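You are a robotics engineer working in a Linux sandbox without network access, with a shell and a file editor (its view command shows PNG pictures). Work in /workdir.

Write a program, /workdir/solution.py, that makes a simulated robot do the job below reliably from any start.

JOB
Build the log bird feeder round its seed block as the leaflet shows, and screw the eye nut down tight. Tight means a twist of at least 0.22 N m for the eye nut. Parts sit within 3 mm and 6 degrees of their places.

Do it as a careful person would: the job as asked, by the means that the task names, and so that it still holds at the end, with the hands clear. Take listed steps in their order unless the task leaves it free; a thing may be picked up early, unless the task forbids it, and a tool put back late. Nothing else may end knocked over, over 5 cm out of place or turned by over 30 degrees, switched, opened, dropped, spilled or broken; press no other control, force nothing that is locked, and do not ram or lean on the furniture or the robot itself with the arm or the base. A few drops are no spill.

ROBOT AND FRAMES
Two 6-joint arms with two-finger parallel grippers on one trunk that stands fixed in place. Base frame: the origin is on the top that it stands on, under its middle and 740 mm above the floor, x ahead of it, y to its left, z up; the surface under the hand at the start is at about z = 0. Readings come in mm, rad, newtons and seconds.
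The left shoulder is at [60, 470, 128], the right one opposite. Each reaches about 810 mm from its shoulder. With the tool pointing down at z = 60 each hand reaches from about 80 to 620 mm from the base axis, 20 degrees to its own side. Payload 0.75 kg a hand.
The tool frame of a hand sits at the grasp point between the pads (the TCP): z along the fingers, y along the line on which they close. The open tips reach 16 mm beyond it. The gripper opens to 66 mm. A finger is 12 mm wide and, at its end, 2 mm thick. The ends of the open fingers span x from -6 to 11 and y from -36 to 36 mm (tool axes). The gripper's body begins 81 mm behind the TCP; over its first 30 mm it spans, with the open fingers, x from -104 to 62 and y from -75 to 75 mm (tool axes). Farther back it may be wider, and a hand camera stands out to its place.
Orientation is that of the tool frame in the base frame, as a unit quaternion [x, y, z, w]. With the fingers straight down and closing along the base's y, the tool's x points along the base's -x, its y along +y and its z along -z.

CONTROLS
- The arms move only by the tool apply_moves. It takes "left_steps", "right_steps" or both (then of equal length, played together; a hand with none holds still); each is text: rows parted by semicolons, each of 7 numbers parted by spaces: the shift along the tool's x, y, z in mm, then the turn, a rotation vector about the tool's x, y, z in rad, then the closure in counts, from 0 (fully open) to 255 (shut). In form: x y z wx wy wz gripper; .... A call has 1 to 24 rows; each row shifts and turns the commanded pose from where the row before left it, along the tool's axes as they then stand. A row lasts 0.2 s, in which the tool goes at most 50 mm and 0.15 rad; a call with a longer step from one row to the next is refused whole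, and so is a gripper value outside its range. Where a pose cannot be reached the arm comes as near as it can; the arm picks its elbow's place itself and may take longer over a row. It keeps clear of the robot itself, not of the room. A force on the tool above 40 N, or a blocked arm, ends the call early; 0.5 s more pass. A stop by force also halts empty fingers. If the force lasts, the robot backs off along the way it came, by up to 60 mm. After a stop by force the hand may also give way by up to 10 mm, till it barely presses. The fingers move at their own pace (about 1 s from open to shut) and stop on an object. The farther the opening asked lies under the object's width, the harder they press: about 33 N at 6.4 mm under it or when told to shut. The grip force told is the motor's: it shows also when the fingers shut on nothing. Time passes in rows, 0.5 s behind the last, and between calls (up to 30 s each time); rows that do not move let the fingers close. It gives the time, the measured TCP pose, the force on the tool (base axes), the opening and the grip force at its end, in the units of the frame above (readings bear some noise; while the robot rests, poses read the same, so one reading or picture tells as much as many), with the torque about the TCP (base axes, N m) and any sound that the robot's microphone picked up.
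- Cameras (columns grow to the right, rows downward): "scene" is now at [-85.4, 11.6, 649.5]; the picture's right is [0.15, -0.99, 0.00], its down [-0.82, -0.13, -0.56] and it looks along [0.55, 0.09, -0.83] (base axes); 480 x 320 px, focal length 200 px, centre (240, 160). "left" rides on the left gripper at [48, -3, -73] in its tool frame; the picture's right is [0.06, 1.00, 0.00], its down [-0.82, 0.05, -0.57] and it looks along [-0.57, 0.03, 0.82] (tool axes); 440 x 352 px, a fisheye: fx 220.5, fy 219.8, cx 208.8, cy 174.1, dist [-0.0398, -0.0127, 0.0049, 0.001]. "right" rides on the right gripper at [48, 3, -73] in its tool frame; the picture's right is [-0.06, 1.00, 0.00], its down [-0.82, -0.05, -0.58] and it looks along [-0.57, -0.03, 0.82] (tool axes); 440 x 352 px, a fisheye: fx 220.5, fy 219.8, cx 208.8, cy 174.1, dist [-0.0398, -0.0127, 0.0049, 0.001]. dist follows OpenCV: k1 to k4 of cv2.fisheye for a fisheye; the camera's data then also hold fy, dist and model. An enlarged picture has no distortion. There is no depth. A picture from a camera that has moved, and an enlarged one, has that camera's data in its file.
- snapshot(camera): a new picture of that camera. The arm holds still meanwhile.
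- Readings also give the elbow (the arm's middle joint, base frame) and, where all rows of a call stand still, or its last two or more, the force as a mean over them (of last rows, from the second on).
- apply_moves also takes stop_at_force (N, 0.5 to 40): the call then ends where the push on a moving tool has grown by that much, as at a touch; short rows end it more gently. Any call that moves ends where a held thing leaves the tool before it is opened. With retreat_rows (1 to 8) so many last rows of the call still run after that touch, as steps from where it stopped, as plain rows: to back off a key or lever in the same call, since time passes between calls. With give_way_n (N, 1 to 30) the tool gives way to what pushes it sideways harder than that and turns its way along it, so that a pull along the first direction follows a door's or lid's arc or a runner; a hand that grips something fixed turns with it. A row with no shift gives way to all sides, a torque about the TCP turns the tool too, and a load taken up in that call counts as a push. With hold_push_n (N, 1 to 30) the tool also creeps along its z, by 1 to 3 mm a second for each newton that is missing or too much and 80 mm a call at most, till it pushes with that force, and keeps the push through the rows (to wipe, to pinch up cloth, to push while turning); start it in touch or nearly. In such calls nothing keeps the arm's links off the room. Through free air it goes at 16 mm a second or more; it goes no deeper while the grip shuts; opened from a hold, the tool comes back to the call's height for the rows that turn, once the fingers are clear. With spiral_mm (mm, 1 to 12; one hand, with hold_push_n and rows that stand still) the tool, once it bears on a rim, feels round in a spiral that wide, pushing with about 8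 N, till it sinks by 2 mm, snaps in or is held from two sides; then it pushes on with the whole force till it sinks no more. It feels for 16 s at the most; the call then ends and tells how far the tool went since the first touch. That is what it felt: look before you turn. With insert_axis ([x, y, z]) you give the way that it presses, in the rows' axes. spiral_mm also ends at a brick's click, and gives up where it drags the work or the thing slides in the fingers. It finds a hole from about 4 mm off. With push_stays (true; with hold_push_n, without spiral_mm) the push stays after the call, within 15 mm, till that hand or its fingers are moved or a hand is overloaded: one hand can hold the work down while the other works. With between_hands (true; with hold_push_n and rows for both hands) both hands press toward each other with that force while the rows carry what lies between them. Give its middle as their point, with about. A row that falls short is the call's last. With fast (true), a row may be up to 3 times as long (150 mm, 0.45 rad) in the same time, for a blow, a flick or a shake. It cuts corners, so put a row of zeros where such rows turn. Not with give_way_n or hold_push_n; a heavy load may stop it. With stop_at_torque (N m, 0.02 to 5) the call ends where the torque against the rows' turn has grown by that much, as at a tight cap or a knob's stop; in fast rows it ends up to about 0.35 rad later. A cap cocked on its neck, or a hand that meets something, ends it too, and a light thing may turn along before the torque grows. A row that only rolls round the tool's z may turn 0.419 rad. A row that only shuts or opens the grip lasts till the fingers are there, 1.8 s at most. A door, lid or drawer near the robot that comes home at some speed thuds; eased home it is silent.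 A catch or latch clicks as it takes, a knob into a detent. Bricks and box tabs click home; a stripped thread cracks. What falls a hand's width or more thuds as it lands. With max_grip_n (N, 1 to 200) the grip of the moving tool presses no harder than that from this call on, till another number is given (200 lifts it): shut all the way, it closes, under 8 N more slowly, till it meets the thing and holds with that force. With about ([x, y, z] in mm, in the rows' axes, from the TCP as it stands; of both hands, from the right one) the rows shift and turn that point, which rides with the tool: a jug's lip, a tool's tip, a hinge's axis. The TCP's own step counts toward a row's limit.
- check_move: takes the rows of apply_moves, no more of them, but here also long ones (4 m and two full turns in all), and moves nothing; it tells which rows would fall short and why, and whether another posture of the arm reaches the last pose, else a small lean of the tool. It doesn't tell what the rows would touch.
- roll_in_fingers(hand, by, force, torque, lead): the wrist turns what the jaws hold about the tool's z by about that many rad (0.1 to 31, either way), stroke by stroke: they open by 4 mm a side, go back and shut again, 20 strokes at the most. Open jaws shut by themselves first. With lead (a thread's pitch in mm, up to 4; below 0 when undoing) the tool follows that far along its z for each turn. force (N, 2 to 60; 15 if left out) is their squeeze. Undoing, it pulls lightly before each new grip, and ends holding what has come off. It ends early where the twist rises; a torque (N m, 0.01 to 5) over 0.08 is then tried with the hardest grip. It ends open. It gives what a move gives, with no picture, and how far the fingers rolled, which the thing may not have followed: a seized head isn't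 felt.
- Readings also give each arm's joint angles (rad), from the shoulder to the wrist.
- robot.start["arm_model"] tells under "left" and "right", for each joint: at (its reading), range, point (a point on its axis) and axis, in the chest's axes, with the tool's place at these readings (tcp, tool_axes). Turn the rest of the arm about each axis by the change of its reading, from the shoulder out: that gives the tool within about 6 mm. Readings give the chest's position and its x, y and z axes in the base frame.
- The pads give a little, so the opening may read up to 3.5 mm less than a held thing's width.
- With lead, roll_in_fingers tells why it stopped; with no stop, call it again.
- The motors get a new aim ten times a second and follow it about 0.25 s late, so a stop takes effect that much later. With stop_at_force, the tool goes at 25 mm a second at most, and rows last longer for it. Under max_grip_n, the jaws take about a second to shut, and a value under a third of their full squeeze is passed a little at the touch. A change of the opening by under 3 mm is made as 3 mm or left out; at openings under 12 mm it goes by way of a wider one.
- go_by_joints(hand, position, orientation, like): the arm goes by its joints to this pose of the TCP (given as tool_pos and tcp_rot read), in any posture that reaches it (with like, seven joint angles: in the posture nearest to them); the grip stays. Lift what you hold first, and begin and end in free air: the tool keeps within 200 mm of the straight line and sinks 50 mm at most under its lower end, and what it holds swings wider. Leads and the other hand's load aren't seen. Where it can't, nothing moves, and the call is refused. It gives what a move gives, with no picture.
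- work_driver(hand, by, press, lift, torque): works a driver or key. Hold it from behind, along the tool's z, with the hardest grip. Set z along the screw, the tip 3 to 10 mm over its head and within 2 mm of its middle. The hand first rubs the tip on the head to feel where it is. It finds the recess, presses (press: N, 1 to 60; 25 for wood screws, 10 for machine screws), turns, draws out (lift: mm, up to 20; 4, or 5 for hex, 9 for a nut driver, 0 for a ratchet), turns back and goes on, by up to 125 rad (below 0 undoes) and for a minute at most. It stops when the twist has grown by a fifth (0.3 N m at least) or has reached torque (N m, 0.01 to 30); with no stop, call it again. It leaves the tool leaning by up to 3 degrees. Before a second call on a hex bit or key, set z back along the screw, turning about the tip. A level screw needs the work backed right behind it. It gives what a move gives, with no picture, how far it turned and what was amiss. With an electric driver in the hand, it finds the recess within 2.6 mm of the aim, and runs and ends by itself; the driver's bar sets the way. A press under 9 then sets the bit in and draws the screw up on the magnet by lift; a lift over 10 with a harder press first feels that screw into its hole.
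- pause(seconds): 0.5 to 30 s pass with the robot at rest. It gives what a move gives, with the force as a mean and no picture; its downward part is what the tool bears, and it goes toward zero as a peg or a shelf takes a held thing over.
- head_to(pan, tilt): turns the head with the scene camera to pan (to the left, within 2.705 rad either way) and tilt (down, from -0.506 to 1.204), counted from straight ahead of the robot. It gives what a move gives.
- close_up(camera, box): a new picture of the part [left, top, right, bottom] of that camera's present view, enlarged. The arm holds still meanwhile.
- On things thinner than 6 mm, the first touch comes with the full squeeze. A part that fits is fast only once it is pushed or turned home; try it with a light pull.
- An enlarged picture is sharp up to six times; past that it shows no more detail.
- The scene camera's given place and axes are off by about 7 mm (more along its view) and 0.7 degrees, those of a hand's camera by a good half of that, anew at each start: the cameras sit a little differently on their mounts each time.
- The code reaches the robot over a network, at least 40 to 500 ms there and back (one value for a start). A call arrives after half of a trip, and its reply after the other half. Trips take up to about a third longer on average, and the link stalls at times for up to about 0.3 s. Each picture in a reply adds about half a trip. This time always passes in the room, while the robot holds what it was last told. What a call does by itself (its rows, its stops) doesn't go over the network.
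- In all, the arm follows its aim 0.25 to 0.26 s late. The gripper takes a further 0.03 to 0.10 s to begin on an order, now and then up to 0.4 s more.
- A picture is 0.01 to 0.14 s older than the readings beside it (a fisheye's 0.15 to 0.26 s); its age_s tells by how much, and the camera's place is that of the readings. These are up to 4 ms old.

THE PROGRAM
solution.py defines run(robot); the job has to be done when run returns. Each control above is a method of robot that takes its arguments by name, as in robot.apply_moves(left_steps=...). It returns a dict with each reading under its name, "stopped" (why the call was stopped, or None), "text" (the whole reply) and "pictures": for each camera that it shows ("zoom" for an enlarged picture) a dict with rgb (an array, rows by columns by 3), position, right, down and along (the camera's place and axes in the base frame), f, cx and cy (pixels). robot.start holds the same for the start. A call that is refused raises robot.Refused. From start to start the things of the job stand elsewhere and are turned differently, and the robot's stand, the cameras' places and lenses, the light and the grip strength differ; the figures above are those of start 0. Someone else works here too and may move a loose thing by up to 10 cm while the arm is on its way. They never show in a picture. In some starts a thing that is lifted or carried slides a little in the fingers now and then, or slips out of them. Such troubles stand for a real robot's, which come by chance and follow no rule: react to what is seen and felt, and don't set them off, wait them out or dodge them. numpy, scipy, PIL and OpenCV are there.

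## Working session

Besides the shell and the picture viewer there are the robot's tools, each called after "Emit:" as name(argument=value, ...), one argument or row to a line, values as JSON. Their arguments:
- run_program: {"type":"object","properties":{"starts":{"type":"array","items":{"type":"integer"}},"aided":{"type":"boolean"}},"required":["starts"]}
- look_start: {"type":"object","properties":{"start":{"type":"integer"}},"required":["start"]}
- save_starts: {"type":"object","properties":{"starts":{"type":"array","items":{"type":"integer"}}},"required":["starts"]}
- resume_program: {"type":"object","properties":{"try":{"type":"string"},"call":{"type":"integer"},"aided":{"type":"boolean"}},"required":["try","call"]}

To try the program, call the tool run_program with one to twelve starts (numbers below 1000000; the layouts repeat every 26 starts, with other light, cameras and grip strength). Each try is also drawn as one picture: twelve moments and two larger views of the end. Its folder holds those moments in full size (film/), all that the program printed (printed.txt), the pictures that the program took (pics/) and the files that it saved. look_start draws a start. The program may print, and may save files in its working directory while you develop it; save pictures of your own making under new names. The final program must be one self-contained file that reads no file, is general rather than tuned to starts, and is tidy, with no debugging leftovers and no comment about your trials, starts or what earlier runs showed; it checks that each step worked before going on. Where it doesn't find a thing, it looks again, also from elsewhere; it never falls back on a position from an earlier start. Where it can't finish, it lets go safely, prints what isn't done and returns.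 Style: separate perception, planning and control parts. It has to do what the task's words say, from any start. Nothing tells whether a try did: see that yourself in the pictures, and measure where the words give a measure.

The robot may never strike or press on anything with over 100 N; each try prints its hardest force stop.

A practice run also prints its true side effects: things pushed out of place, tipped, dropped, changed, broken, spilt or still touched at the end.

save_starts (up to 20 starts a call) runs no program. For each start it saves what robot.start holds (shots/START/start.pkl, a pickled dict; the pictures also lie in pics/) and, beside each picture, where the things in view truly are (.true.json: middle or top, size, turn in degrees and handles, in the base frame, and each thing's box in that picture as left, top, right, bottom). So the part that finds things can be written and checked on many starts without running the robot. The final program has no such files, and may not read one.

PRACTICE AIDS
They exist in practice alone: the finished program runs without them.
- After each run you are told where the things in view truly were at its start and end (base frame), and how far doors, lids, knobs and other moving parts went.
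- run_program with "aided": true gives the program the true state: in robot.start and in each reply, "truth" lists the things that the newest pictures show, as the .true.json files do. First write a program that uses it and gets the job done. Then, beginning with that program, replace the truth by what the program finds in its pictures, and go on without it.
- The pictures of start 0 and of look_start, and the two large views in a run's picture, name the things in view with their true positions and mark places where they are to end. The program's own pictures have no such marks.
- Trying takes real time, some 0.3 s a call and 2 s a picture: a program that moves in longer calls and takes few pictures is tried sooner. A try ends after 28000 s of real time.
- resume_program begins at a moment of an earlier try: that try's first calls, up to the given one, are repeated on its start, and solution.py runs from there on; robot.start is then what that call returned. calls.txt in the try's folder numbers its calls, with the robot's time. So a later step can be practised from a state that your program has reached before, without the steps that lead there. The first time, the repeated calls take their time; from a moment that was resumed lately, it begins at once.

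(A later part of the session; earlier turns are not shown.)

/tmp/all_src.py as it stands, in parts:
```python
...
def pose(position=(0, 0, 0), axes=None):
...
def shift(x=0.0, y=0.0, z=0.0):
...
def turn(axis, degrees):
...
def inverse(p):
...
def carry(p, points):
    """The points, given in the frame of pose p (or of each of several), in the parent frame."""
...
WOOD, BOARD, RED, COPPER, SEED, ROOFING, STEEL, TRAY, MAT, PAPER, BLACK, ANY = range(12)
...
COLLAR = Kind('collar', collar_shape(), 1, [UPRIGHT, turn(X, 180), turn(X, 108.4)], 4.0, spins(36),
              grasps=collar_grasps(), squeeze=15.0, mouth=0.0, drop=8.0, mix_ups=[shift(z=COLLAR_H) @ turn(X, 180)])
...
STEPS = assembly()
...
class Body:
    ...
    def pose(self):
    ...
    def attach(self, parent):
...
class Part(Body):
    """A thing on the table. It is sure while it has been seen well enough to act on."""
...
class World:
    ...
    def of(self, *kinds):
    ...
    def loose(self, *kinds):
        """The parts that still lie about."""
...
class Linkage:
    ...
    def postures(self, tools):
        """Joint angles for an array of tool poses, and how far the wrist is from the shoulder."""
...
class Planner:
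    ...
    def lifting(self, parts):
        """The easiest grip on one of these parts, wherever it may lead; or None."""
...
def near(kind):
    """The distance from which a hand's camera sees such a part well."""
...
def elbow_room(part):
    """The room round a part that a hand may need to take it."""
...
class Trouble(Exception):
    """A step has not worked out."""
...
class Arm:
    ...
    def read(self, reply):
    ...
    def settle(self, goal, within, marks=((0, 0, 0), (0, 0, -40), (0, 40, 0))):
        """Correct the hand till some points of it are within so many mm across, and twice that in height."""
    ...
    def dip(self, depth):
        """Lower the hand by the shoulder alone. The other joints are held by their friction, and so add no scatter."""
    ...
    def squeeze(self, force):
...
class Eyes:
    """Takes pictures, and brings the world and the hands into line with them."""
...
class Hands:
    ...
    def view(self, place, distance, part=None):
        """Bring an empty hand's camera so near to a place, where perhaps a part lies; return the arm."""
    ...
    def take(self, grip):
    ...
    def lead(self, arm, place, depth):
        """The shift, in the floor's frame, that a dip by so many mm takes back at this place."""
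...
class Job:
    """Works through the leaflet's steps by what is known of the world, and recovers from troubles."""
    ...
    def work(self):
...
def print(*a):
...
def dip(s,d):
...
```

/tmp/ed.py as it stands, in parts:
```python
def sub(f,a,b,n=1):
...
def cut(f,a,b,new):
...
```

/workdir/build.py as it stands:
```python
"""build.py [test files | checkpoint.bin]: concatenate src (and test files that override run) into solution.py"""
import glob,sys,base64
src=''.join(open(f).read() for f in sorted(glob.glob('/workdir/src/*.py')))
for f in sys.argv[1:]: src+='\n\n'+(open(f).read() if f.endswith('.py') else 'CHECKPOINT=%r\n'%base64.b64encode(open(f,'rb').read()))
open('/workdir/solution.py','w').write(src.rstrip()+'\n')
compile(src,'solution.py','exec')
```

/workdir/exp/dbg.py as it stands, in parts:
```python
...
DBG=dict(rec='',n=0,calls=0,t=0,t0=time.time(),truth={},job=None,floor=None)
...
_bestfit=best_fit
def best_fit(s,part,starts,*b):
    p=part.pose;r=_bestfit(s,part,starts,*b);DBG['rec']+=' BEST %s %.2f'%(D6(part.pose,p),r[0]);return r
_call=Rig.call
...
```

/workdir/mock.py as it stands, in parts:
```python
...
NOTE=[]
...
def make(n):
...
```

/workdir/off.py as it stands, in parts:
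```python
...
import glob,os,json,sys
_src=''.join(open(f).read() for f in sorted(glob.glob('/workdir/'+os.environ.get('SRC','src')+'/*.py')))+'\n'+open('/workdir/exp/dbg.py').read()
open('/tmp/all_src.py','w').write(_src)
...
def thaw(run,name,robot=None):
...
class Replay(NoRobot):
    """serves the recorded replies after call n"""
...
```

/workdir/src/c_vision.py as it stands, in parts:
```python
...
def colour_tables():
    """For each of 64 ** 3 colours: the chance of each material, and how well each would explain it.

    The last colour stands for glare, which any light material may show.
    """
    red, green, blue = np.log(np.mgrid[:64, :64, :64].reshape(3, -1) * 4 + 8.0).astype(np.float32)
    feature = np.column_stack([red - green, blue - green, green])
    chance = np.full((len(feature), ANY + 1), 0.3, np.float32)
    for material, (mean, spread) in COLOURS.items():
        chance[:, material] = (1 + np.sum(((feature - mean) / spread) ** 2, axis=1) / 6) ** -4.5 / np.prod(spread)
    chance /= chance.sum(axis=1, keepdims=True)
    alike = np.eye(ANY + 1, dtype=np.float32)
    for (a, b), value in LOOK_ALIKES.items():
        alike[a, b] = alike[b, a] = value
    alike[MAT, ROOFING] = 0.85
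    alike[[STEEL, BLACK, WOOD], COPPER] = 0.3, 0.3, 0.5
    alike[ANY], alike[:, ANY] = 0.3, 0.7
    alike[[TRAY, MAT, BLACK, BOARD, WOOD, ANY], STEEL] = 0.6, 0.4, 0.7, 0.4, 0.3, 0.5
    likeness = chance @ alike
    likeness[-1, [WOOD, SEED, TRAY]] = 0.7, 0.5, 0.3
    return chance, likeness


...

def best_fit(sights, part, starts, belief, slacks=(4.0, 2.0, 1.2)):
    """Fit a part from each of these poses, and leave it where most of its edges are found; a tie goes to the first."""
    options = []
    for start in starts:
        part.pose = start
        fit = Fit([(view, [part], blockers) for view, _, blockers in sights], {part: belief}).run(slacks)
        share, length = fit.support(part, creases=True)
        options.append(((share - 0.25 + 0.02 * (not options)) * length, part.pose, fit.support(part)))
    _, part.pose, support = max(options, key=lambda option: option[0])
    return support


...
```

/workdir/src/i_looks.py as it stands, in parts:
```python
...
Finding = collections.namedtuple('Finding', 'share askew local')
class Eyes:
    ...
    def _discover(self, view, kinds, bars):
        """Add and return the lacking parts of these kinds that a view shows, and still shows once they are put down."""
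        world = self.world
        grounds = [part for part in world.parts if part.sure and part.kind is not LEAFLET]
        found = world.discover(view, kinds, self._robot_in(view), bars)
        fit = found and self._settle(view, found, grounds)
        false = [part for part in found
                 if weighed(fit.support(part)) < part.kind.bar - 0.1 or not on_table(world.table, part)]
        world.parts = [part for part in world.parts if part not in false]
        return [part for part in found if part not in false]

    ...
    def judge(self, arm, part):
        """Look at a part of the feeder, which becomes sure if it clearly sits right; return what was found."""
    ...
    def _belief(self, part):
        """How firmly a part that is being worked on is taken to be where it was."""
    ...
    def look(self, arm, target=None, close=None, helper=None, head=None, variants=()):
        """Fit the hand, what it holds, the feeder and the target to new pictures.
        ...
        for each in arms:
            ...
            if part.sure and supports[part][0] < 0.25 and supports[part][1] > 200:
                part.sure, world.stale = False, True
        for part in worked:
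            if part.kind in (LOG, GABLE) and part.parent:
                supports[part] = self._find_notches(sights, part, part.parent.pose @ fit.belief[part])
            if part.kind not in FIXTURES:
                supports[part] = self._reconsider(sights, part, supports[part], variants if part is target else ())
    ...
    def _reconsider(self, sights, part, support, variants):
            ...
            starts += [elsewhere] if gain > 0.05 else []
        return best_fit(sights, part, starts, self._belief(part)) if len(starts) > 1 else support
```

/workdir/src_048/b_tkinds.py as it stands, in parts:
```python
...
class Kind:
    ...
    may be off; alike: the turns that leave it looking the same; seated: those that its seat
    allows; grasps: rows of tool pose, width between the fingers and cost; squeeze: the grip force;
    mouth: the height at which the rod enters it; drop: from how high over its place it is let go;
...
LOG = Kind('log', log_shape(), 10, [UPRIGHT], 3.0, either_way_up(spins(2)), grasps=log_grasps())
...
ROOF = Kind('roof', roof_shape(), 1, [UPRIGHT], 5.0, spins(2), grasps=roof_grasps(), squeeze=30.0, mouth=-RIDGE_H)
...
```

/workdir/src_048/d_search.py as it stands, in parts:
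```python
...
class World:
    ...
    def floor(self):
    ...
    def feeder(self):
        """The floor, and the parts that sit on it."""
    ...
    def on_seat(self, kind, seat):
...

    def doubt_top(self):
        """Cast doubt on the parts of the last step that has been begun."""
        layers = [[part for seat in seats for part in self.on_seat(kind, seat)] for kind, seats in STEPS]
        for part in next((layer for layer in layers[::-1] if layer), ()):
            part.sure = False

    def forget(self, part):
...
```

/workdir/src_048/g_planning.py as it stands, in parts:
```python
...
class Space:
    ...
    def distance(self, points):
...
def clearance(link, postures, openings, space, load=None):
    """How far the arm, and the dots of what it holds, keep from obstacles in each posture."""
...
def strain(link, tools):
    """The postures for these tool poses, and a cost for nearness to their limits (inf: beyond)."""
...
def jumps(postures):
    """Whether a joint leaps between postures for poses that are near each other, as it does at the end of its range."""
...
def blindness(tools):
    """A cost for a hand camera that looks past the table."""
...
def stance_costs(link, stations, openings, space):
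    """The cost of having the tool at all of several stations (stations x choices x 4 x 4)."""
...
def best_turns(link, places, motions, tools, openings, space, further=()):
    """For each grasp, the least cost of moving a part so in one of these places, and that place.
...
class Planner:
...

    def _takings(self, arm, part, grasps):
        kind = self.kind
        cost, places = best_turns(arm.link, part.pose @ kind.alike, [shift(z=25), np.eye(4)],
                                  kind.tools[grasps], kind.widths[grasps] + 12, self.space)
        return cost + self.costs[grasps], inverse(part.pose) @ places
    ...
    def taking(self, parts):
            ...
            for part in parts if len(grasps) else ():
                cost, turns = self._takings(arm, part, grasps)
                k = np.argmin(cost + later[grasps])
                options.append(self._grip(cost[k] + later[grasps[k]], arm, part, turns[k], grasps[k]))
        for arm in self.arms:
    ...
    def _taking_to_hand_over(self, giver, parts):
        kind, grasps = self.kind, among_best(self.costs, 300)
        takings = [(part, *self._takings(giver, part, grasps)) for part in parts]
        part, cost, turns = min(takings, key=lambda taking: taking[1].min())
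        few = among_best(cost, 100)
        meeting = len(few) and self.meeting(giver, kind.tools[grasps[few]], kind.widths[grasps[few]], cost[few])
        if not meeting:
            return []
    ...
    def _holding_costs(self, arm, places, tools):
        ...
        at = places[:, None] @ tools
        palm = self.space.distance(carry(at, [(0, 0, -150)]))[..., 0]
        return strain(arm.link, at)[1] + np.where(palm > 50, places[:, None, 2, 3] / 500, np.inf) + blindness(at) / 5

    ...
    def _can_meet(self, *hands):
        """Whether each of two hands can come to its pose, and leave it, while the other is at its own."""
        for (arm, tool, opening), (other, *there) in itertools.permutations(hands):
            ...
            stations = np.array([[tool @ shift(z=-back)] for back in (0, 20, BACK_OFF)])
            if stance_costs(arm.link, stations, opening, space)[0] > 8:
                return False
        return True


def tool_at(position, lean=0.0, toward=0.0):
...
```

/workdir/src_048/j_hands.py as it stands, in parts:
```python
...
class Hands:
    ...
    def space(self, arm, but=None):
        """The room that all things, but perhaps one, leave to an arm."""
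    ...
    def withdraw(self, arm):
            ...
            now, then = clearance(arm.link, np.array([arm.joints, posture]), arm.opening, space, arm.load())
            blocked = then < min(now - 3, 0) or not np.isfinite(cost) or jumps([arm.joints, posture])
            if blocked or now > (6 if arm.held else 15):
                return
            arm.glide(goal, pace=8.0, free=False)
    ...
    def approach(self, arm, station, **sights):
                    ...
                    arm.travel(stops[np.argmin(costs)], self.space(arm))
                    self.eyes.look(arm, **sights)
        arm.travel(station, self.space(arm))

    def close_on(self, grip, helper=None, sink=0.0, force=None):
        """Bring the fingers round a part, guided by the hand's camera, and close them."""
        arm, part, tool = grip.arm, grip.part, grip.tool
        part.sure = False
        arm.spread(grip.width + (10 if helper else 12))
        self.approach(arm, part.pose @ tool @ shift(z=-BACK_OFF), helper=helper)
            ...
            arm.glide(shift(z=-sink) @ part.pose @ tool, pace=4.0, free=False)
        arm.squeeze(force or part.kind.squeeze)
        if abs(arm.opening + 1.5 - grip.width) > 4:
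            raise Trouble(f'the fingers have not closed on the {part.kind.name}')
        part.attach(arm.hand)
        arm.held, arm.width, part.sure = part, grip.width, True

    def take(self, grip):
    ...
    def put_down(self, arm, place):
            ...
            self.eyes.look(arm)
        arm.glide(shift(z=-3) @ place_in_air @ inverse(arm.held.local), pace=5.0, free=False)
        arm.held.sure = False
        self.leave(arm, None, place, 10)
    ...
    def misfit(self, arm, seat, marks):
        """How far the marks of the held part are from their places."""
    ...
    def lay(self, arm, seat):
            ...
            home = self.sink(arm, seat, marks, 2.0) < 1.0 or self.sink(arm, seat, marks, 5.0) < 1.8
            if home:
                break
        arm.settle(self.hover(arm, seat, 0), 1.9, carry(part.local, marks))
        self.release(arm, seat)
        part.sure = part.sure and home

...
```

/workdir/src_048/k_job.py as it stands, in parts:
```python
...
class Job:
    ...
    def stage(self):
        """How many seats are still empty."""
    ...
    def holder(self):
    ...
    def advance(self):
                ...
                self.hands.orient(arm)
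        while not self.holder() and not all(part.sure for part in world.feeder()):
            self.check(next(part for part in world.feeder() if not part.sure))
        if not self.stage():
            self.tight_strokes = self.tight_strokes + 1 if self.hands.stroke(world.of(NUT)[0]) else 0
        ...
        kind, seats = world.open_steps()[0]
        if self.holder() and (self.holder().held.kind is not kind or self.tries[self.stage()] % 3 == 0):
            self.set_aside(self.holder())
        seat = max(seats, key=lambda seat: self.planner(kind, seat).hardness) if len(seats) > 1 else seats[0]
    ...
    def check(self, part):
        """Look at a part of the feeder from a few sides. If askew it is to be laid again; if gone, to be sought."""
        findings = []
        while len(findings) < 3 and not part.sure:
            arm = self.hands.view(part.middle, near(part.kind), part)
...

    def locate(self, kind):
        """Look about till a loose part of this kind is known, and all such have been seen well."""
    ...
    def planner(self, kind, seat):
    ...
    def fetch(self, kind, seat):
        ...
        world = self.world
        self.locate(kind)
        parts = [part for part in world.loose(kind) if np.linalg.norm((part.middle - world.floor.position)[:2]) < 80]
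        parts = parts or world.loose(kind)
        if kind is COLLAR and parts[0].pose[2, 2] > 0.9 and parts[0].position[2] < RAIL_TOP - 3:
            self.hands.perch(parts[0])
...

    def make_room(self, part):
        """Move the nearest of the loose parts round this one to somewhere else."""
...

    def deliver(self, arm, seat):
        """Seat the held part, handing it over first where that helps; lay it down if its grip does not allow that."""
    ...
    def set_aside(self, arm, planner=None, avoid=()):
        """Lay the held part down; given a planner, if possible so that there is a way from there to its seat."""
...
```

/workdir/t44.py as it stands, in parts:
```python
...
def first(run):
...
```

```bash
cd /workdir && grep -h -E "^  L[0-9]+ .* held .*slide 0.(0[6-9]|[1-9])" runs/04[678]_*/log.txt | wc -l; for f in runs/04[678]_*/log.txt; do grep -H -E "^  L[0-9]+ .* held .*slide 0.(0[6-9]|[1-9])" $f; done | python3 -c "
import sys,re,numpy as np
for l in sys.stdin:
    run=l.split('/')[1];m=re.findall(r'BEST \[([^\]]*)\] ([\d.]+)',l);v=np.array(m[-1][0].split(),float)
    if np.linalg.norm(v[:3])>3 or np.linalg.norm(v[3:])>5:
        print(run[:3],run[9:],re.search(r'L\d+ c\d+',l)[0],re.search(r'share (\S+ \S+)',l)[1],re.search(r'slide (\S{4})',l)[1],v,m[-1][1],(re.search(r'Terr \[[^\]]*\] yaw \S+ tilt \S+',l) or [''])[0])
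" | cut -c1-190
```

```text
281
046 143 L87 c416 0.52/2412 0.44/717 0.17 [ -1.2   4.3 -13.6  10.4   1.   -0.8] 0.71 Terr [-0.1 -0.8 -0.3] yaw -0 tilt 0/1
047 163 L25 c141 0.55/1501 0.11/385 0.19 [-42.3   1.  -22.1  -0.3  34.9  -2. ] 0.37 Terr [-38.4  91.2  -8.4] yaw -2 tilt 37/0
047 163 L26 c154 0.48/787 0.30/467 0.17 [-21.2  23.4   2.2  -3.9  -3.7  -0.3] 0.39 Terr [ 44.8 -50.8  10.4] yaw -0 tilt 5/13
048 188 L256 c1091 0.58/2455 0.36/553 0.13 [-0.1  7.   7.7 17.9 -3.1  3.5] 0.54 Terr [-1.3 -2.2  1.9] yaw 1 tilt 19/16
048 190 L107 c535 0.71/4778 0.64/173 0.16 [ -0.8   0.1   3.2  -2.6 -15.9   0.3] 0.56 Terr [-2.6 -0.6  4. ] yaw -89 tilt 17/0
048 190 L139 c764 0.69/4611 0.69/445 0.09 [ -0.5   0.    0.7  -1.7 -12.    0.1] 0.69 Terr [-2.5  0.1  2.6] yaw -29 tilt 19/0
048 196 L23 c128 0.59/1872 0.27/439 0.07 [33.   7.3 -2.9 -0.2  1.3  0.8] 0.45 Terr [21.6  5.  -0.3] yaw -0 tilt 3/1
```

```bash
cd /workdir && python3 - <<'E'
exec(open('/tmp/ed.py').read())
sub('c_vision.py',"likeness[-1, [WOOD, SEED, TRAY]] = 0.7, 0.5, 0.3","likeness[-1, [WOOD, SEED, COPPER, TRAY]] = 0.7, 0.5, 0.5, 0.3")
sub('c_vision.py','''def best_fit(sights, part, starts, belief, slacks=(4.0, 2.0, 1.2)):
    """Fit a part from each of these poses, and leave it where most of its edges are found; a tie goes to the first."""''','''def best_fit(sights, part, starts, belief, slacks=(4.0, 2.0, 1.2), lead=0.02):
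    """Fit a part from each of these poses, and leave it where most of its edges are found. The first has a lead."""''')
sub('c_vision.py',"share - 0.25 + 0.02 * (not options)","share - 0.25 + lead * (not options)")
sub('i_looks.py',"        return best_fit(sights, part, starts, self._belief(part)) if len(starts) > 1 else support","""        if len(starts) == 1:
            return support
        return best_fit(sights, part, starts, self._belief(part), lead=0.08 if held else 0.02)""")
sub('/workdir/exp/dbg.py',"def best_fit(s,part,starts,*b):\n    p=part.pose;r=_bestfit(s,part,starts,*b)","def best_fit(s,part,starts,*b,**k):\n    p=part.pose;r=_bestfit(s,part,starts,*b,**k)")
E
cat > t89.py <<'E'
from off import *
import off
def relook(run,n):
    J,(arm,target,k)=thaw(run,'look_%03d'%n)
    J.rig.robot=Replay(run,DBG['calls']);DBG['n']=n-1
    return J,arm,target,k
for a in sys.argv[1:]:
    run,ns=a.split(':')
    for n in map(int,ns.split(',')):
        J,arm,target,k=relook(run,n)
        try: J.eyes.look(arm,target,**k)
        except Trouble as e: print(e)
E
python3 t89.py 048_start190:105,106,107,138,139 046_start143:87 048_start188:256 | cut -c1-260; grep -E "^  L(105|106|107|138|139) " runs/048_start190/log.txt | cut -c1-260
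```

```text
  L105 c518 l share 0.80/1320 0.81/804 0.42/140 hand [-0.3  0.1 -0.2 -0.1 -0.  -0.1] held [ 1.2 -1.5  1.1 -1.1 -1.  -0.8] tgt [ 0.3 -0.   0.  -0.   0.   0. ] fl [ 1.  -0.4  0.2]   slide 0.05[-0.  -0.   3.9 12.  -0.3  0. ] BEST [ 0.3 -0.1 -0.1  0.   0.3  0. ] 0
  L106 c525 l share 0.81/1727 0.73/397 hand [ 0.5  0.3  0.3 -0.1 -0.   0.3] tgt [ 0.8  0.7  0.7 -0.  -0.  -0. ] fl [-0.3  0.1 -0. ] Terr [-0.6  0.7  0.3] yaw -89 tilt 0/0  slide 0.03
  L107 c535 l share 0.71/4781 0.73/171 hand [-0.4 -0.7  0.7 -0.4 -0.1 -0.1] held [-0.2 -0.5  1.1 -0.2 -1.9 -0.2] fl [-0.  -0.8 -0.1] Terr [-0.7 -0.9  0. ] yaw -89 tilt 2/0  slide 0.06[ -0.9   0.2   0.4  -2.  -11.8   0.2] BEST [-0.   0.1 -0.3  0.2  0.5 -0. ] 0.
  L138 c755 l share 0.71/4664 0.69/440 hand [-0.8 -0.9  0.8 -0.  -0.1 -0.1] held [ 0.  -0.  -0.1  0.2 -0.4  0.1] fl [-0.  -0.2  0. ] Terr [-1.   0.1  3.4] yaw -28 tilt 0/1  slide 0.12[-0.8  0.1 -1.   1.   5.9 -0. ] BEST [-0.  0.  0.  0.  0.  0.] 0.69
  L139 c764 l share 0.69/4606 0.71/439 hand [-0.1  0.3  0.2  0.  -0.   0. ] held [ 0.1  0.  -0.1  0.1  0.2  0.1] fl [-0.3 -0.3 -0.1] Terr [-0.4 -0.2  2.7] yaw -29 tilt 0/0  slide 0.18[-0.8  0.1 -1.   1.   5.9 -0. ] BEST [ 0.  0.  0.  0. -0.  0.] 0.71
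  L87 c416 l share 0.54/2399 0.45/721 hand [ 0.  -0.   0.7  0.   0.  -0.1] held [ 9.8  0.2 16.9  0.  -0.6 -0.2] fl [-0.7 -0.6  0.2] Terr [-0.  -1.4 -0.5] yaw 0 tilt 0/1  BEST [ 0.3 -0.6 -1.2 -1.6 -0.3  0.3] 0.50 slide 0.16[ -0.1   2.1 -13.6   6.    0.4  -0. ] 
  L256 c1091 r share 0.58/2455 0.36/553 hand [-0.3  0.  -0.1  0.1  0.  -0. ] held [ -4.   -0.1  -7.4   0.1 -19.1  -0.2] fl [ 0.4  0.2 -0.2] Terr [-1.3 -2.2  1.9] yaw 1 tilt 19/16  BEST [-0.9 -8.1 -0.5 -4.3  2.  -2.2] 0.32 slide 0.13[-1.   6.4 10.2 17.6 -2.3  3
  L105 c518 l share 0.80/1320 0.81/804 0.42/140 hand [-0.3  0.1 -0.2 -0.1 -0.  -0.1] held [ 1.2 -1.5  1.1 -1.1 -1.  -0.8] tgt [ 0.3 -0.   0.  -0.   0.   0. ] fl [ 1.  -0.4  0.2]   slide 0.05[-0.  -0.   3.9 12.  -0.3  0. ] BEST [ 0.3 -0.1 -0.1  0.   0.3  0. ] 0
  L106 c525 l share 0.81/1727 0.73/397 hand [ 0.5  0.3  0.3 -0.1 -0.   0.3] tgt [ 0.8  0.7  0.7 -0.  -0.  -0. ] fl [-0.3  0.1 -0. ] Terr [-0.6  0.7  0.3] yaw -89 tilt 0/0  slide 0.03
  L107 c535 l share 0.71/4778 0.64/173 hand [-0.4 -0.7  0.7 -0.4 -0.1 -0.1] held [ 1.7 -0.4 -2.6  0.1 16.9  0. ] fl [-0.  -0.8 -0.1] Terr [-2.6 -0.6  4. ] yaw -89 tilt 17/0  slide 0.16[ -0.3   0.1   4.6  -2.  -11.8   0.2] BEST [ -0.8   0.1   3.2  -2.6 -15.9   
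  L138 c755 l share 0.71/4665 0.69/441 hand [-0.8 -0.9  0.8 -0.  -0.1 -0.1] held [-0.  -0.  -0.1  0.2 -0.4  0.1] fl [-0.  -0.2  0. ] Terr [-1.   0.1  3.3] yaw -28 tilt 0/1  slide 0.14[ -0.4   0.1   4.7  -2.1 -11.8   0. ] BEST [ 0.  0. -0.  0.  0.  0.] 0.70
  L139 c764 l share 0.69/4611 0.69/445 hand [-0.1  0.3  0.2  0.  -0.   0. ] held [-0.3  0.1 -0.6  0.7 19.1  0.3] fl [-0.3 -0.3 -0.1] Terr [-2.5  0.1  2.6] yaw -29 tilt 19/0  slide 0.09[ -1.8   0.3  -3.7  -2.1 -11.8   0. ] BEST [ -0.5   0.    0.7  -1.7 -12.    
```

```bash
cd /workdir && python3 - <<'E'
exec(open('/tmp/ed.py').read())
# pinch stall
sub('j_hands.py','''        arm.squeeze(force or part.kind.squeeze)
        if abs(''','''        arm.squeeze(force or part.kind.squeeze)
        for _ in range(4 if sink else 0):
            if arm.opening > grip.width + 2:
                arm.dip(-1.0)
                arm.squeeze(force or part.kind.squeeze)
        if abs(''')
sub('j_hands.py','''        """Bring the fingers round a part, guided by the hand's camera, and close them."""''','''        """Bring the fingers round a part, guided by the hand's camera, and close them.

        With sink, the tips first go down onto the ground; they are eased off it if they stick there.
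        """''')
sub('j_hands.py',"inverse(arm.held.local), pace=5.0, free=False)\n        arm.held.sure = False","inverse(arm.held.local), pace=3.0, free=False)\n        arm.held.sure = False")
# withdraw
sub('j_hands.py','''            blocked = then < min(now - 3, 0) or not np.isfinite(cost) or jumps([arm.joints, posture])
            if blocked or now > (6 if arm.held else 15):
''','''            nearer = then < (min(now - 3, 0) if arm.held else now - 1)
            if nearer or not np.isfinite(cost) or jumps([arm.joints, posture]) or now > (6 if arm.held else 15):
''')
# lay
sub('j_hands.py','''            if home:
                break
        arm.settle(''','''            if home:
                break
        if self.misfit(arm, seat, marks)[:, 2].mean() > 4:
            raise Trouble(f'the {part.kind.name} does not go into the notches')
        arm.settle(''')
sub('j_hands.py','''            self.eyes.look(arm, **sights)
            error = self.misfit(arm, seat, marks)
            if np''','''            self.eyes.look(arm, **sights)
            if self.world.doubted():
                raise Trouble('the feeder has been disturbed')
            error = self.misfit(arm, seat, marks)
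            if np''')
# hand-over room
sub('g_planning.py','''        palm = self.space.distance(carry(at, [(0, 0, -150)]))[..., 0]
        return strain(arm.link, at)[1] + np.where(palm > 50,''','''        palm = self.space.distance(carry(at, [(0, 0, -160), (0, 65, -90), (0, -65, -90), (-90, 0, -120)])).min(axis=-1)
        return strain(arm.link, at)[1] + np.where(palm > 50,''')
sub('g_planning.py','''        """Whether each of two hands can come to its pose, and leave it, while the other is at its own."""''','''        """Whether each of two hands can come to its pose while the other is at its own, well clear of all things."""''')
sub('g_planning.py','''            if stance_costs(arm.link, stations, opening, space)[0] > 8:
                return False
''','''            if stance_costs(arm.link, stations, opening, space)[0] > 8:
                return False
            if clearance(arm.link, arm.link.postures(stations[:, 0])[0], opening, self.space).min() < 22:
                return False
''')
# rolled logs
sub('b_tkinds.py','''    allows; grasps: rows''','''    allows; offered: those in which it can be grasped; grasps: rows''')
E
sed -n '/^class Kind/,/^def spins/p' src/b_tkinds.py
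```

```text
class Kind:
    """What all parts of one kind share.

    count: how many there are; rests: the ways it can lie, and wobble: by how many degrees they
    may be off; alike: the turns that leave it looking the same; seated: those that its seat
    allows; offered: those in which it can be grasped; grasps: rows of tool pose, width between the fingers and cost; squeeze: the grip force;
    mouth: the height at which the rod enters it; drop: from how high over its place it is let go;
    looks: the shape that it is recognised by; mix_ups: the turns that are hard to tell from afar;
    bar: the share of its outline that a picture has to bear out where it is expected.
    """

    def __init__(self, name, shape, count=1, rests=(), wobble=0.05, alike=(np.eye(4),), seated=None,
                 grasps=(), squeeze=20.0, mouth=None, drop=0.0, looks=None, mix_ups=(), bar=0.45):
        self.name, self.shape, self.count, self.wobble, self.squeeze = name, shape, count, wobble, squeeze
        self.mouth, self.drop, self.looks, self.mix_ups, self.bar = mouth, drop, looks or shape, mix_ups, bar
        grounded = [shift(z=-carry(rest, shape.corners)[:, 2].min()) @ rest for rest in rests]
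        self.rests = np.array(grounded or [np.eye(4)])
        self.alike = np.array(alike)
        self.lyings = (self.rests[:, None] @ self.alike).reshape(-1, 4, 4)
        self.seated = self.alike if seated is None else np.array(seated)
        self.tools, self.widths, self.costs = (np.array([row[k] for row in grasps]) for k in range(3))
        self.centre, self.size = (shape.low + shape.high) / 2, np.max(shape.high - shape.low)
        self.dots = shape.dots(np.clip(self.size / 14, 4, 10))


def spins(count):
```

```bash
cd /workdir && python3 - <<'E'
exec(open('/tmp/ed.py').read())
sub('b_tkinds.py','''    allows; offered: those in which it can be grasped; grasps: rows''','''    allows; grasps: rows''')
sub('g_planning.py',"[(0, 0, -160), (0, 65, -90), (0, -65, -90), (-90, 0, -120)]","[(0, 0, -180), (0, 65, -100), (0, -65, -100), (-90, 0, -130)]")
sub('g_planning.py',"""        palm = self.space.distance(carry(at, [(0, 0, -180), (0, 65, -100), (0, -65, -100), (-90, 0, -130)])).min(axis=-1)
        return strain(arm.link, at)[1] + np.where(palm > 50, places[:, None, 2, 3] / 500, np.inf) + blindness(at) / 5
""","""        palm = carry(at, [(0, 0, -180), (0, 65, -100), (0, -65, -100), (-90, 0, -130)])
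        cost = np.where(self.space.distance(palm).min(axis=-1) > 50, places[:, None, 2, 3] / 500, np.inf)
        return cost + strain(arm.link, at)[1] + blindness(at) / 5
""")
sub('g_planning.py','''    def _takings(self, arm, part, grasps):
        kind = self.kind
        cost, places = best_turns(arm.link, part.pose @ kind.alike, [shift(z=25), np.eye(4)],
''','''    def _takings(self, arm, part, grasps, anyhow=False):
        """The cost of each grasp, and the turn of the part that it is meant for. Taken anyhow, a log may be rolled."""
        kind = self.kind
        turns = np.vstack([kind.alike, kind.alike @ turn(X, 90)]) if anyhow and kind is LOG else kind.alike
        cost, places = best_turns(arm.link, part.pose @ turns, [shift(z=25), np.eye(4)],
''')
sub('g_planning.py','''            cost, turns = self._takings(arm, part, grasps)
            k = np.argmin(cost)
''','''            cost, turns = self._takings(arm, part, grasps, anyhow=True)
            k = np.argmin(cost)
''')
sub('g_planning.py',"self._takings(giver, part, grasps))","self._takings(giver, part, grasps, anyhow=True))")
sub('g_planning.py',"""        meeting = len(few) and self.meeting(giver, kind.tools[grasps[few]], kind.widths[grasps[few]], cost[few])
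""","""        tools = turns[few] @ kind.tools[grasps[few]]
        meeting = len(few) and self.meeting(giver, tools, kind.widths[grasps[few]], cost[few])
""")
# feeder alarm
sub('i_looks.py','''                part.sure, world.stale = False, True
''','''                part.sure, world.stale = False, True
        for part in laid:
            if supports[part][0] < 0.18 and supports[part][1] > 300 and world.of(ROOF) == world.loose(ROOF):
                world.doubt_from(part)
''')
E
cat t82.py; grep -n "NOTCH_AT\|NOTCH_FLAT\|FLOOR_" src/b_shapes.py | head -8
```

```text
from off import *
J,_=thaw('048_start196','cp_410');H=J.hands;w=J.world
log_=min(w.loose(LOG),key=lambda p:np.linalg.norm(p.position-(442,-17,27)));print(P6(log_.pose))
seat=w.open_steps()[0][1][0]
P=J.planner(LOG,seat)
print(len(LOG.tools))
for arm in J.rig.arms:
    T=(log_.pose@LOG.alike[:,None]@LOG.tools).reshape(-1,4,4)
    q,c=strain(arm.link,T);ok=np.isfinite(c)&(T[:,2,2]<0)
    print(arm.side,ok.sum())
    for name,sp in (('all',P.space),('but',H.space(arm,log_))):
        g=clearance(arm.link,q[ok],34.,sp);k=np.argsort(-g)[:3]
        print(name,g[k],[ (P6(T[ok][i]),np.tile(LOG.costs,len(LOG.alike))[ok][i].round(1)) for i in k])
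8:LOG_R, LOG_HALF, NOTCH_AT, NOTCH_HALF, NOTCH_FLAT = 11.0, 67.4, 45.0, 10.5, 8.0
9:FLOOR_HALF, FLOOR_TOP, SILL_Z, ROD_R, ROD_TOP = 85.0, 14.0, 19.0, 2.9, 205.7
20:RACK_SLOTS = np.array([shift(x, y, RAIL_TOP + NOTCH_FLAT) @ turn(Z, 90)
35:        top = NOTCH_FLAT if top_notches else np.inf
36:        if -NOTCH_FLAT <= a[1] <= top:
38:        for level in (-NOTCH_FLAT, top):
41:    inner, outer = NOTCH_AT - NOTCH_HALF, NOTCH_AT + NOTCH_HALF
61:    h = FLOOR_HALF
```

```bash
cd /workdir && python3 - <<'E'
exec(open('/tmp/ed.py').read())
sub('d_search.py','''    def doubt_top(self):
        """Cast doubt on the parts of the last step that has been begun."""
        layers = [[part for seat in seats for part in self.on_seat(kind, seat)] for kind, seats in STEPS]
        for part in next((layer for layer in layers[::-1] if layer), ()):
            part.sure = False
''','''    def strays(self):
        """The loose parts that lie on the feeder."""
        return [part for part in self.loose() if np.linalg.norm((part.middle - self.floor.position)[:2]) < 80]

    def doubted(self):
        """The parts of the feeder that have to be looked at, from the top down."""
        return sorted((part for part in self.feeder() if not part.sure), key=lambda part: -part.local[2, 3])

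    def above(self, part):
        """The parts of the feeder that belong to later steps than this one."""
        later = itertools.dropwhile(lambda step: not any(part in self.on_seat(step[0], at) for at in step[1]), STEPS)
        return [other for kind, seats in list(later)[1:] for seat in seats for other in self.on_seat(kind, seat)]

    def doubt_top(self):
        """Cast doubt on the parts of the last step that has been begun."""
        for part in self.feeder()[1:]:
            part.sure = part.sure and bool(self.above(part))
''')
sub('i_looks.py','''                world.doubt_from(part)
''','''                for each in (part, *world.above(part)):
                    each.sure = False
''')
sub('k_job.py','''        while not self.holder() and not all(part.sure for part in world.feeder()):
            self.check(next(part for part in world.feeder() if not part.sure))
''','''        if self.holder() and (world.doubted() or self.tries[self.stage()] % 3 == 0):
            self.set_aside(self.holder())
        while world.doubted():
            self.check(world.doubted()[0])
''')
sub('k_job.py','''        if self.holder() and (self.holder().held.kind is not kind or self.tries[self.stage()] % 3 == 0):
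''','''        if self.holder() and self.holder().held.kind is not kind:
''')
cut('k_job.py','        findings = []\n','    def locate(','''        world, findings, votes = self.world, [], 0
        while len(findings) < 3 and votes <= 0:
            arm = self.hands.view(part.middle, near(part.kind), part)
            findings.append(self.eyes.judge(arm, part) if arm else Finding(0.4, 0.0, part.local))
            votes += 1 if part.sure else -1
        clear = (finding for finding in findings if finding.share >= min(part.kind.bar + 0.08, 0.4))
        findings, part.sure = sorted(clear, key=lambda finding: finding.askew), True
        middle = findings[len(findings) // 2] if findings else None
        if middle and (middle.askew <= 1 or self.relaid[self.stage()] >= 3):
            return
        self.relaid[self.stage()] += 1
        for other in world.above(part):
            other.attach(None)
        if middle:
            part.parent, part.local = None, world.floor.pose @ middle.local
        else:
            world.forget(part)
            world.doubt_top()

''')
cut('k_job.py','        world = self.world\n        self.locate(kind)\n','        if kind is COLLAR and parts','''        self.locate(kind)
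        self.clear_feeder(kind)
        parts = [part for part in self.world.strays() if part.kind is kind] or self.world.loose(kind)
''')
cut('k_job.py','    def make_room(self, part):','    def deliver(','''    def clear_feeder(self, kind):
        """Lay aside what lies loose on the feeder, from the top down, but for a last part of this kind."""
        strays = sorted((part for part in self.world.strays() if part.sure), key=lambda part: part.middle[2])
        while [part.kind for part in strays] not in ([], [kind]):
            self.move_away(strays.pop())

    def make_room(self, part):
        """Move the nearest of the loose parts round this one to somewhere else."""
        def gap(other):
            return other.shape.distance(carry(inverse(other.pose) @ part.pose, part.kind.dots)).min()

        for other in sorted((other for other in self.world.loose() if other is not part and gap(other) < 80), key=gap):
            if self.move_away(other, [elbow_room(part)]):
                return

    def move_away(self, part, avoid=()):
        """Lay a loose part down somewhere else; tell whether a hand could take it."""
        grip = self.planner(part.kind, inverse(self.world.floor.pose) @ part.pose).lifting([part])
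        if grip:
            self.hands.take(grip)
            self.set_aside(grip.arm, avoid=avoid)
        return bool(grip)

''')
E
sed -n '/def check/,/def locate/p' src/k_job.py; cat mock.py | head -60
```

```text
    def check(self, part):
        """Look at a part of the feeder from a few sides. If askew it is to be laid again; if gone, to be sought."""
        world, findings, votes = self.world, [], 0
        while len(findings) < 3 and votes <= 0:
            arm = self.hands.view(part.middle, near(part.kind), part)
            findings.append(self.eyes.judge(arm, part) if arm else Finding(0.4, 0.0, part.local))
            votes += 1 if part.sure else -1
        clear = (finding for finding in findings if finding.share >= min(part.kind.bar + 0.08, 0.4))
        findings, part.sure = sorted(clear, key=lambda finding: finding.askew), True
        middle = findings[len(findings) // 2] if findings else None
        if middle and (middle.askew <= 1 or self.relaid[self.stage()] >= 3):
            return
        self.relaid[self.stage()] += 1
        for other in world.above(part):
            other.attach(None)
        if middle:
            part.parent, part.local = None, world.floor.pose @ middle.local
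        else:
            world.forget(part)
            world.doubt_top()

    def locate(self, kind):
"""dry run of planning+control on true layouts with a perfect arm and no vision: mock.py LAYOUTS"""
import dev,traceback
from dev import *
from layouts import layout
class Robot:
    class Refused(Exception): pass
    def __init__(s,n):
        s.start=pickle.load(open(f'/workdir/shots/{n}/start.pkl','rb'))
        s.link={h:Linkage(s.start['arm_model'][h],s.start['chest position']) for h in('left','right')}
        s.q={h:np.array(s.start[h+'_joint angles'])[Linkage.REAL] for h in s.link};s.op={h:66. for h in s.link}
        s.aim={h:s.link[h].tool(s.q[h]) for h in s.link};s.rows=0;s.calls=0
    def reply(s):
        r={'stopped':None};s.calls+=1
        for h in s.link:
            q=np.zeros(7);q[Linkage.REAL]=s.q[h];r[h+'_joint angles']=q;r[h+'_opening']=s.op[h];r[h+'_torque']=[0,0,0.4+(s.strokes>3)]
        return r
    strokes=0
    def go_by_joints(s,hand,position,orientation,like):
        s.aim[hand]=pose(position,Rotation.from_quat(orientation).as_matrix());s.q[hand]=s.link[hand].postures(s.aim[hand])[0];return s.reply()
    def apply_moves(s,max_grip_n=None,**k):
        (key,rows),=k.items();h=key.split('_')[0]
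        for row in rows.split(';'):
            v=np.array(row.split(),float);s.aim[h]=s.aim[h]@pose(v[:3],rotation(v[3:6]));s.rows+=1
        s.q[h]=s.link[h].postures(s.aim[h])[0]
        s.op[h]=66*(1-v[6]/255) if v[6]<255 else s.width[h]-1.5
        return s.reply()
dev.Play.commands=lambda s,start,p:p
dev.Play.learn=lambda *a:None
dev.Play.sag=np.zeros(6)
def look(s,arm,target=None,**k):
    arm.drift.covariance*=0.01;arm.drift.misses=0;return 1.0
Eyes.look=look;Eyes.survey=lambda s:setattr(s.world,'stale',False)
_close=Hands.close_on
def close_on(s,grip,*a,**k): s.rig.robot.width[grip.arm.side]=grip.width;return _close(s,grip,*a,**k)
Hands.close_on=close_on
def explore(s,arm,kind,place):
    for p in s.world.loose(kind):
        if np.linalg.norm(p.middle-place)<30: p.sure=True
Eyes.explore=explore
_dip=Arm.dip
Arm.dip=lambda s,d:_dip(s,d if d>-13.9 or d<-14.1 else 0)
NOTE=[]
def note(cls,name,f):
    old=getattr(cls,name)
    def new(s,*a,**k):
        r=old(s,*a,**k);NOTE.append(f(r,s,*a));return r
    setattr(cls,name,new)
note(Hands,'hand_over',lambda r,s,a,p,g:'H'+g.arm.held.kind.name[:3])
note(Hands,'put_down',lambda *a:'PUT')
note(Hands,'watch',lambda r,s,*a:'watch(%s)'%(r and '%s slant %.0f az %.0f d %.0f'%(r.side[0],np.degrees(np.arccos(unit(r.camera.position-carry(s.world.floor.pose,130*Z))[2])),heading(r.camera.position-s.world.floor.position),np.linalg.norm(r.camera.position-carry(s.world.floor.pose,130*Z)))))
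note(Hands,'view',lambda r,s,place,d,part=None:'v%s%.1f'%(part and part.kind.name[:1],np.linalg.norm(r.camera.position-place)/d) if r else 'NOVIEW')
_stroke=Hands.stroke
def stroke(s,nut): s.rig.robot.strokes+=1;_stroke(s,nut);return s.rig.robot.strokes>4
Hands.stroke=stroke
def make(n):
    rb=Robot(n);rb.width={};J=Job(rb);w=J.world;w.parts=layout(n)
    w.table=Body(np.eye(4),Backdrop([Solid(block((100,-596,-2),(695,628,0)),MAT)],step=40.));w.room=surroundings(w.table)
    tray=w.of(PARTS_TRAY)[0]
    if w.lacks(COLLAR): w.parts.append(Part(COLLAR,tray.pose@shift(88,-60,TRAY_TOP)))
    if w.lacks(NUT): w.parts.append(Part(NUT,tray.pose@shift(88,20,TRAY_TOP)@turn(Z,n*50)@NUT.rests[1]))
```

```bash
cd /workdir && sed -n '60,100p' mock.py; cat mockall.sh; cat dev.py | head -12
```

```text
    if w.lacks(NUT): w.parts.append(Part(NUT,tray.pose@shift(88,20,TRAY_TOP)@turn(Z,n*50)@NUT.rests[1]))
    for p in w.of(LOG,GABLE,ROOF): p.sure=p.pose[2,2]>0.9 and p.position[2]>RAIL_TOP+5
    for arm in J.rig.arms: arm.renew_aim(J.hands.rest_pose(arm))
    return J
if __name__=='__main__':
  for n in map(int,sys.argv[1:]):
    t=time.time();J=make(n);NOTE.clear();dev.print=lambda x:NOTE.append('OK' if 'is built' in x else 'FAIL' if 'Not done' in x else '['+x[9:32]+'@%d]'%J.stage())
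    try: J.work();J.finish()
    except Exception: traceback.print_exc()
    G=[(k,len(list(g))) for k,g in itertools.groupby(x for x in NOTE if not x.startswith(('v','watch(l','watch(r')))]
    print(n,' '.join(k+('*%d'%c)*(c>1) for k,c in G)[:150],'| cpu %.0f'%(time.time()-t),flush=True)
export OMP_NUM_THREADS=1 OPENBLAS_NUM_THREADS=1; cd /workdir
(timeout 570 python3 mock.py $(seq 0 2 25) > /tmp/mA.txt 2>&1 & timeout 570 python3 mock.py $(seq 1 2 25) > /tmp/mB.txt 2>&1; wait); cat /tmp/mA.txt /tmp/mB.txt | sort -n
"""development loader: exec the src modules into one namespace"""
import glob,os,json,pickle,sys,time
_src=''.join(open(f).read() for f in sorted(glob.glob('/workdir/'+os.environ.get('SRC','src')+'/*.py')))
open('/tmp/all_src.py','w').write(_src)
exec(compile(_src,'/tmp/all_src.py','exec'))
np.set_printoptions(precision=2,suppress=True,linewidth=220)
def load_pic(path):
    d=json.load(open(path.replace('.png','.json')))
    d={k:(np.array(v) if isinstance(v,list) else v) for k,v in d.items()}
    d['rgb']=cv2.imread(path)[:,:,::-1].copy()
    return d
def grid(ims,cols,out='/workdir/m.png'):
```

```bash
cd /workdir && cat > t90.py <<'E'
# mock with a disturbed lower log / a rolled log on the feeder
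from mock import *
import mock
for n,mode in ((6,'low'),(14,'gone'),(14,'rolled')):
    t=time.time();J=make(n);NOTE.clear();dev.print=lambda x:NOTE.append('OK' if 'is built' in x else 'FAIL' if 'Not done' in x else '['+x[9:32]+'@%d]'%J.stage())
    w=J.world;st={}
    _adv=Job.advance;_judge=Eyes.judge
    def adv(s):
        if s.stage()==(6 if mode!='rolled' else 11) and not st:
            logs=sorted([p for p in w.feeder() if p.kind is LOG],key=lambda p:p.local[2,3])
            if mode=='rolled':
                p=st['p']=logs[-1];p.attach(None);p.pose=shift(z=3)@p.pose@shift(x=22)@turn(X,80);st['p']=None
            else:
                p=st['p']=logs[-2]
                for e in (p,*w.above(p)): e.sure=False
        NOTE.append('s%d'%s.stage()) if st and s.stage()>4 else None
        if s.stage()==3: raise SystemExit
        _adv(s)
    def judge(s,arm,part):
        if part is st.get('p') and st.setdefault('n',0)<3:
            st['n']+=1;part.sure=False;return Finding(0.6 if mode=='low' else 0.1,2.0,part.local@shift(x=5))
        return _judge(s,arm,part)
    Job.advance=adv;Eyes.judge=judge
    if mode=='gone':
        _f=w.forget
        def forget(p): _f(p);w.parts.append(Part(LOG,shift(600,200,11)))
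        w.forget=forget
    try: J.work()
    except SystemExit: pass
    Job.advance=_adv;Eyes.judge=_judge
    print(n,mode,' '.join(x for x in NOTE if not x.startswith('watch')),'| cpu %.0f'%(time.time()-t),flush=True)
E
python3 t90.py
```

```text
6 low vs1.3 vl1.0 Hlog s6 vl1.0 vl1.0 vl1.0 vl1.0 PUT s7 vl1.0 s6 Hlog s5 | cpu 33
14 gone vs1.3 Hlog s6 vl1.0 vl1.0 vl1.0 vl1.0 vl1.0 vl1.0 s7 s6 PUT [no hand can take the lo@6] s6 vl1.0 PUT [no hand can take the lo@6] s6 vl1.0 PUT [no hand can take the lo@6] s6 vl1.0 [no hand can take the lo@6] s6 vl1.0 [no hand can take the lo@6] s6 vl1.0 Hlog s5 vg1.0 vg1.0 | cpu 32
14 rolled vs1.3 s12 Hlog s11 s10 Hlog s9 s8 s7 s6 Hlog s5 | cpu 27
```

```bash
cd /workdir && bash mockall.sh
```

```text
0 Hlog*2 Hgab OK | cpu 33
1 Hlog Heye OK | cpu 27
2 Hlog*2 Heye OK | cpu 30
3 Hlog*2 OK | cpu 30
4 Hlog*2 OK | cpu 29
5 Hlog*2 Hgab OK | cpu 33
6 Hlog*2 OK | cpu 30
7 Hroo OK | cpu 27
8 Hlog*3 Heye OK | cpu 33
9 Hroo Heye OK | cpu 34
10 Hlog*2 OK | cpu 34
11 Hlog*3 OK | cpu 34
12 Hlog OK | cpu 26
13 Hlog*2 OK | cpu 28
14 Hlog*2 OK | cpu 27
15 Hroo Heye OK | cpu 25
16 Hlog*2 OK | cpu 35
17 Hlog*2 OK | cpu 30
18 Hlog*2 OK | cpu 30
19 Hroo OK | cpu 27
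20 Hlog OK | cpu 27
21 Hlog*2 Hgab OK | cpu 35
22 Hlog*2 OK | cpu 31
23 Hlog*3 OK | cpu 32
24 Hlog*2 Heye OK | cpu 30
25 Hlog*2 OK | cpu 28
```

```bash
cd /workdir && cat t44.py; export OMP_NUM_THREADS=1 OPENBLAS_NUM_THREADS=1 QUIET=1; (timeout 560 python3 t44.py $(cd runs; ls -d 048_* 046_*) > /tmp/a.txt 2>&1 & sleep 3; timeout 560 python3 t44.py $(cd runs; ls -d 047_* 045_*) > /tmp/b.txt 2>&1; wait); cat /tmp/a.txt /tmp/b.txt | cut -c1-150
```

```text
"""first survey on recorded runs; caches the state before the nut search"""
import sys;sys.path.insert(0,'/workdir')
from off import *
def first(run):
    s=run.split('start')[1];rb=Replay(run);st=pickle.load(open(f'/workdir/shots/{int(s)%26}/start.pkl','rb'));rb.start=st;DBG['calls']=0
    J=Job(rb);DBG['job']=J
    try: J.begin()
    except (KeyError,AssertionError,Trouble) as e: pass
    return J
if __name__=='__main__':
  for run in sys.argv[1:]:
    fs=Eyes.first_survey
    def stop(s): fs(s);raise KeyError
    Eyes.first_survey=stop;t0=time.time();J=first(run);Eyes.first_survey=fs;w=J.world
    tray=w.of(PARTS_TRAY)[0]
    print(run,'%.0fs'%(time.time()-t0),[(carry(inverse(tray.pose),p.middle).round(),p.pose[:3,2]) for p in w.of(NUT)],[k.name for k in KINDS if w.lacks(k)],flush=True)
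    cv2.imwrite(f'/tmp/pano{run}.png',overlay(DBG['pano'],w.parts,J.eyes.blockers(DBG['pano']),1))
    open(f'/tmp/first{run}.bin','wb').write(freeze(J,DBG['pano']))
046_start125 19s [(array([88., 60., 32.]), array([-0., -0.,  1.]))] []
046_start126 19s [(array([98., 92., 20.]), array([ 0.8, -0.6, -0.2]))] []
046_start128 24s [(array([89., 29., 24.]), array([ 0.1, -0.9, -0.4]))] []
046_start129 17s [(array([86., 83., 20.]), array([-0.7,  0.7, -0.2]))] []
046_start140 20s [(array([120.,  78.,  15.]), array([-0.9, -0.5, -0. ]))] []
046_start143 18s [(array([88., 60., 32.]), array([-0., -0.,  1.]))] []
046_start149 23s [(array([ 64., 103.,  21.]), array([-0.9, -0.2, -0.3]))] []
046_start150 19s [] ['eye nut']
048_start180 26s [(array([-171., -674.,   22.]), array([-0.5, -0.5,  0.7]))] []
048_start181 24s [(array([83., 81., 21.]), array([-0.7,  0.6, -0.2]))] []
048_start184 18s [(array([ 94., 103.,  25.]), array([ 0. , -0.8, -0.5]))] []
048_start186 19s [(array([84., 27., 21.]), array([ 0.3, -0.9, -0.3]))] []
048_start188 22s [] ['eye nut']
048_start190 24s [] ['eye nut']
048_start192 18s [(array([117.,  77.,  18.]), array([-0.9, -0.5, -0. ]))] []
048_start196 23s [(array([118.,  43.,  17.]), array([ 0.9, -0.4, -0.3]))] []
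045_start114 20s [(array([119.,  78.,  16.]), array([-0.9, -0.5, -0. ]))] []
045_start116 17s [] ['eye nut']
045_start118 22s [(array([119.,  42.,  17.]), array([ 0.9, -0.5, -0.2]))] []
045_start119 18s [(array([103.,  34.,  18.]), array([ 0.9, -0.4, -0.2]))] []
045_start120 20s [(array([85., 90., 21.]), array([-0.7,  0.7, -0.3]))] []
045_start122 18s [(array([53., 83., 24.]), array([-0.8, -0.5, -0.4]))] []
045_start123 18s [(array([ 64., 104.,  21.]), array([-0.9, -0.2, -0.3]))] []
045_start124 20s [] ['eye nut']
047_start157 21s [(array([88., 60., 33.]), array([0., 0., 1.]))] []
047_start158 19s [(array([ 93., 102.,  26.]), array([-0.1, -0.8, -0.6]))] []
047_start161 26s [(array([108.,  66.,  18.]), array([ 0.5,  0.9, -0.2]))] ['collar']
047_start163 20s [(array([-191., -581.,   22.]), array([-0.6,  0.2,  0.8]))] []
047_start164 20s [] ['eye nut']
047_start167 19s [(array([101., 107.,  18.]), array([ 0.9,  0.5, -0.1]))] []
047_start173 20s [(array([114.,  76.,  20.]), array([ 0.4, -0.9, -0.2]))] []
047_start179 22s [(array([92., 54., 26.]), array([-0.8,  0.4, -0.5]))] []
```

```bash
cd /workdir && head -1 runs/047_start161/log.txt | grep -o "llar[^|]*" ; head -1 runs/048_start180/log.txt | grep -o " nut[^|]*"; awk 'length>120' src/*.py | wc -l; rm -rf src_049; cp -r src src_049; python3 build.py exp/dbg.py; df -h /workdir | tail -1
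```

```text
0
/dev/vda        252G   11G   71G  13% /
```

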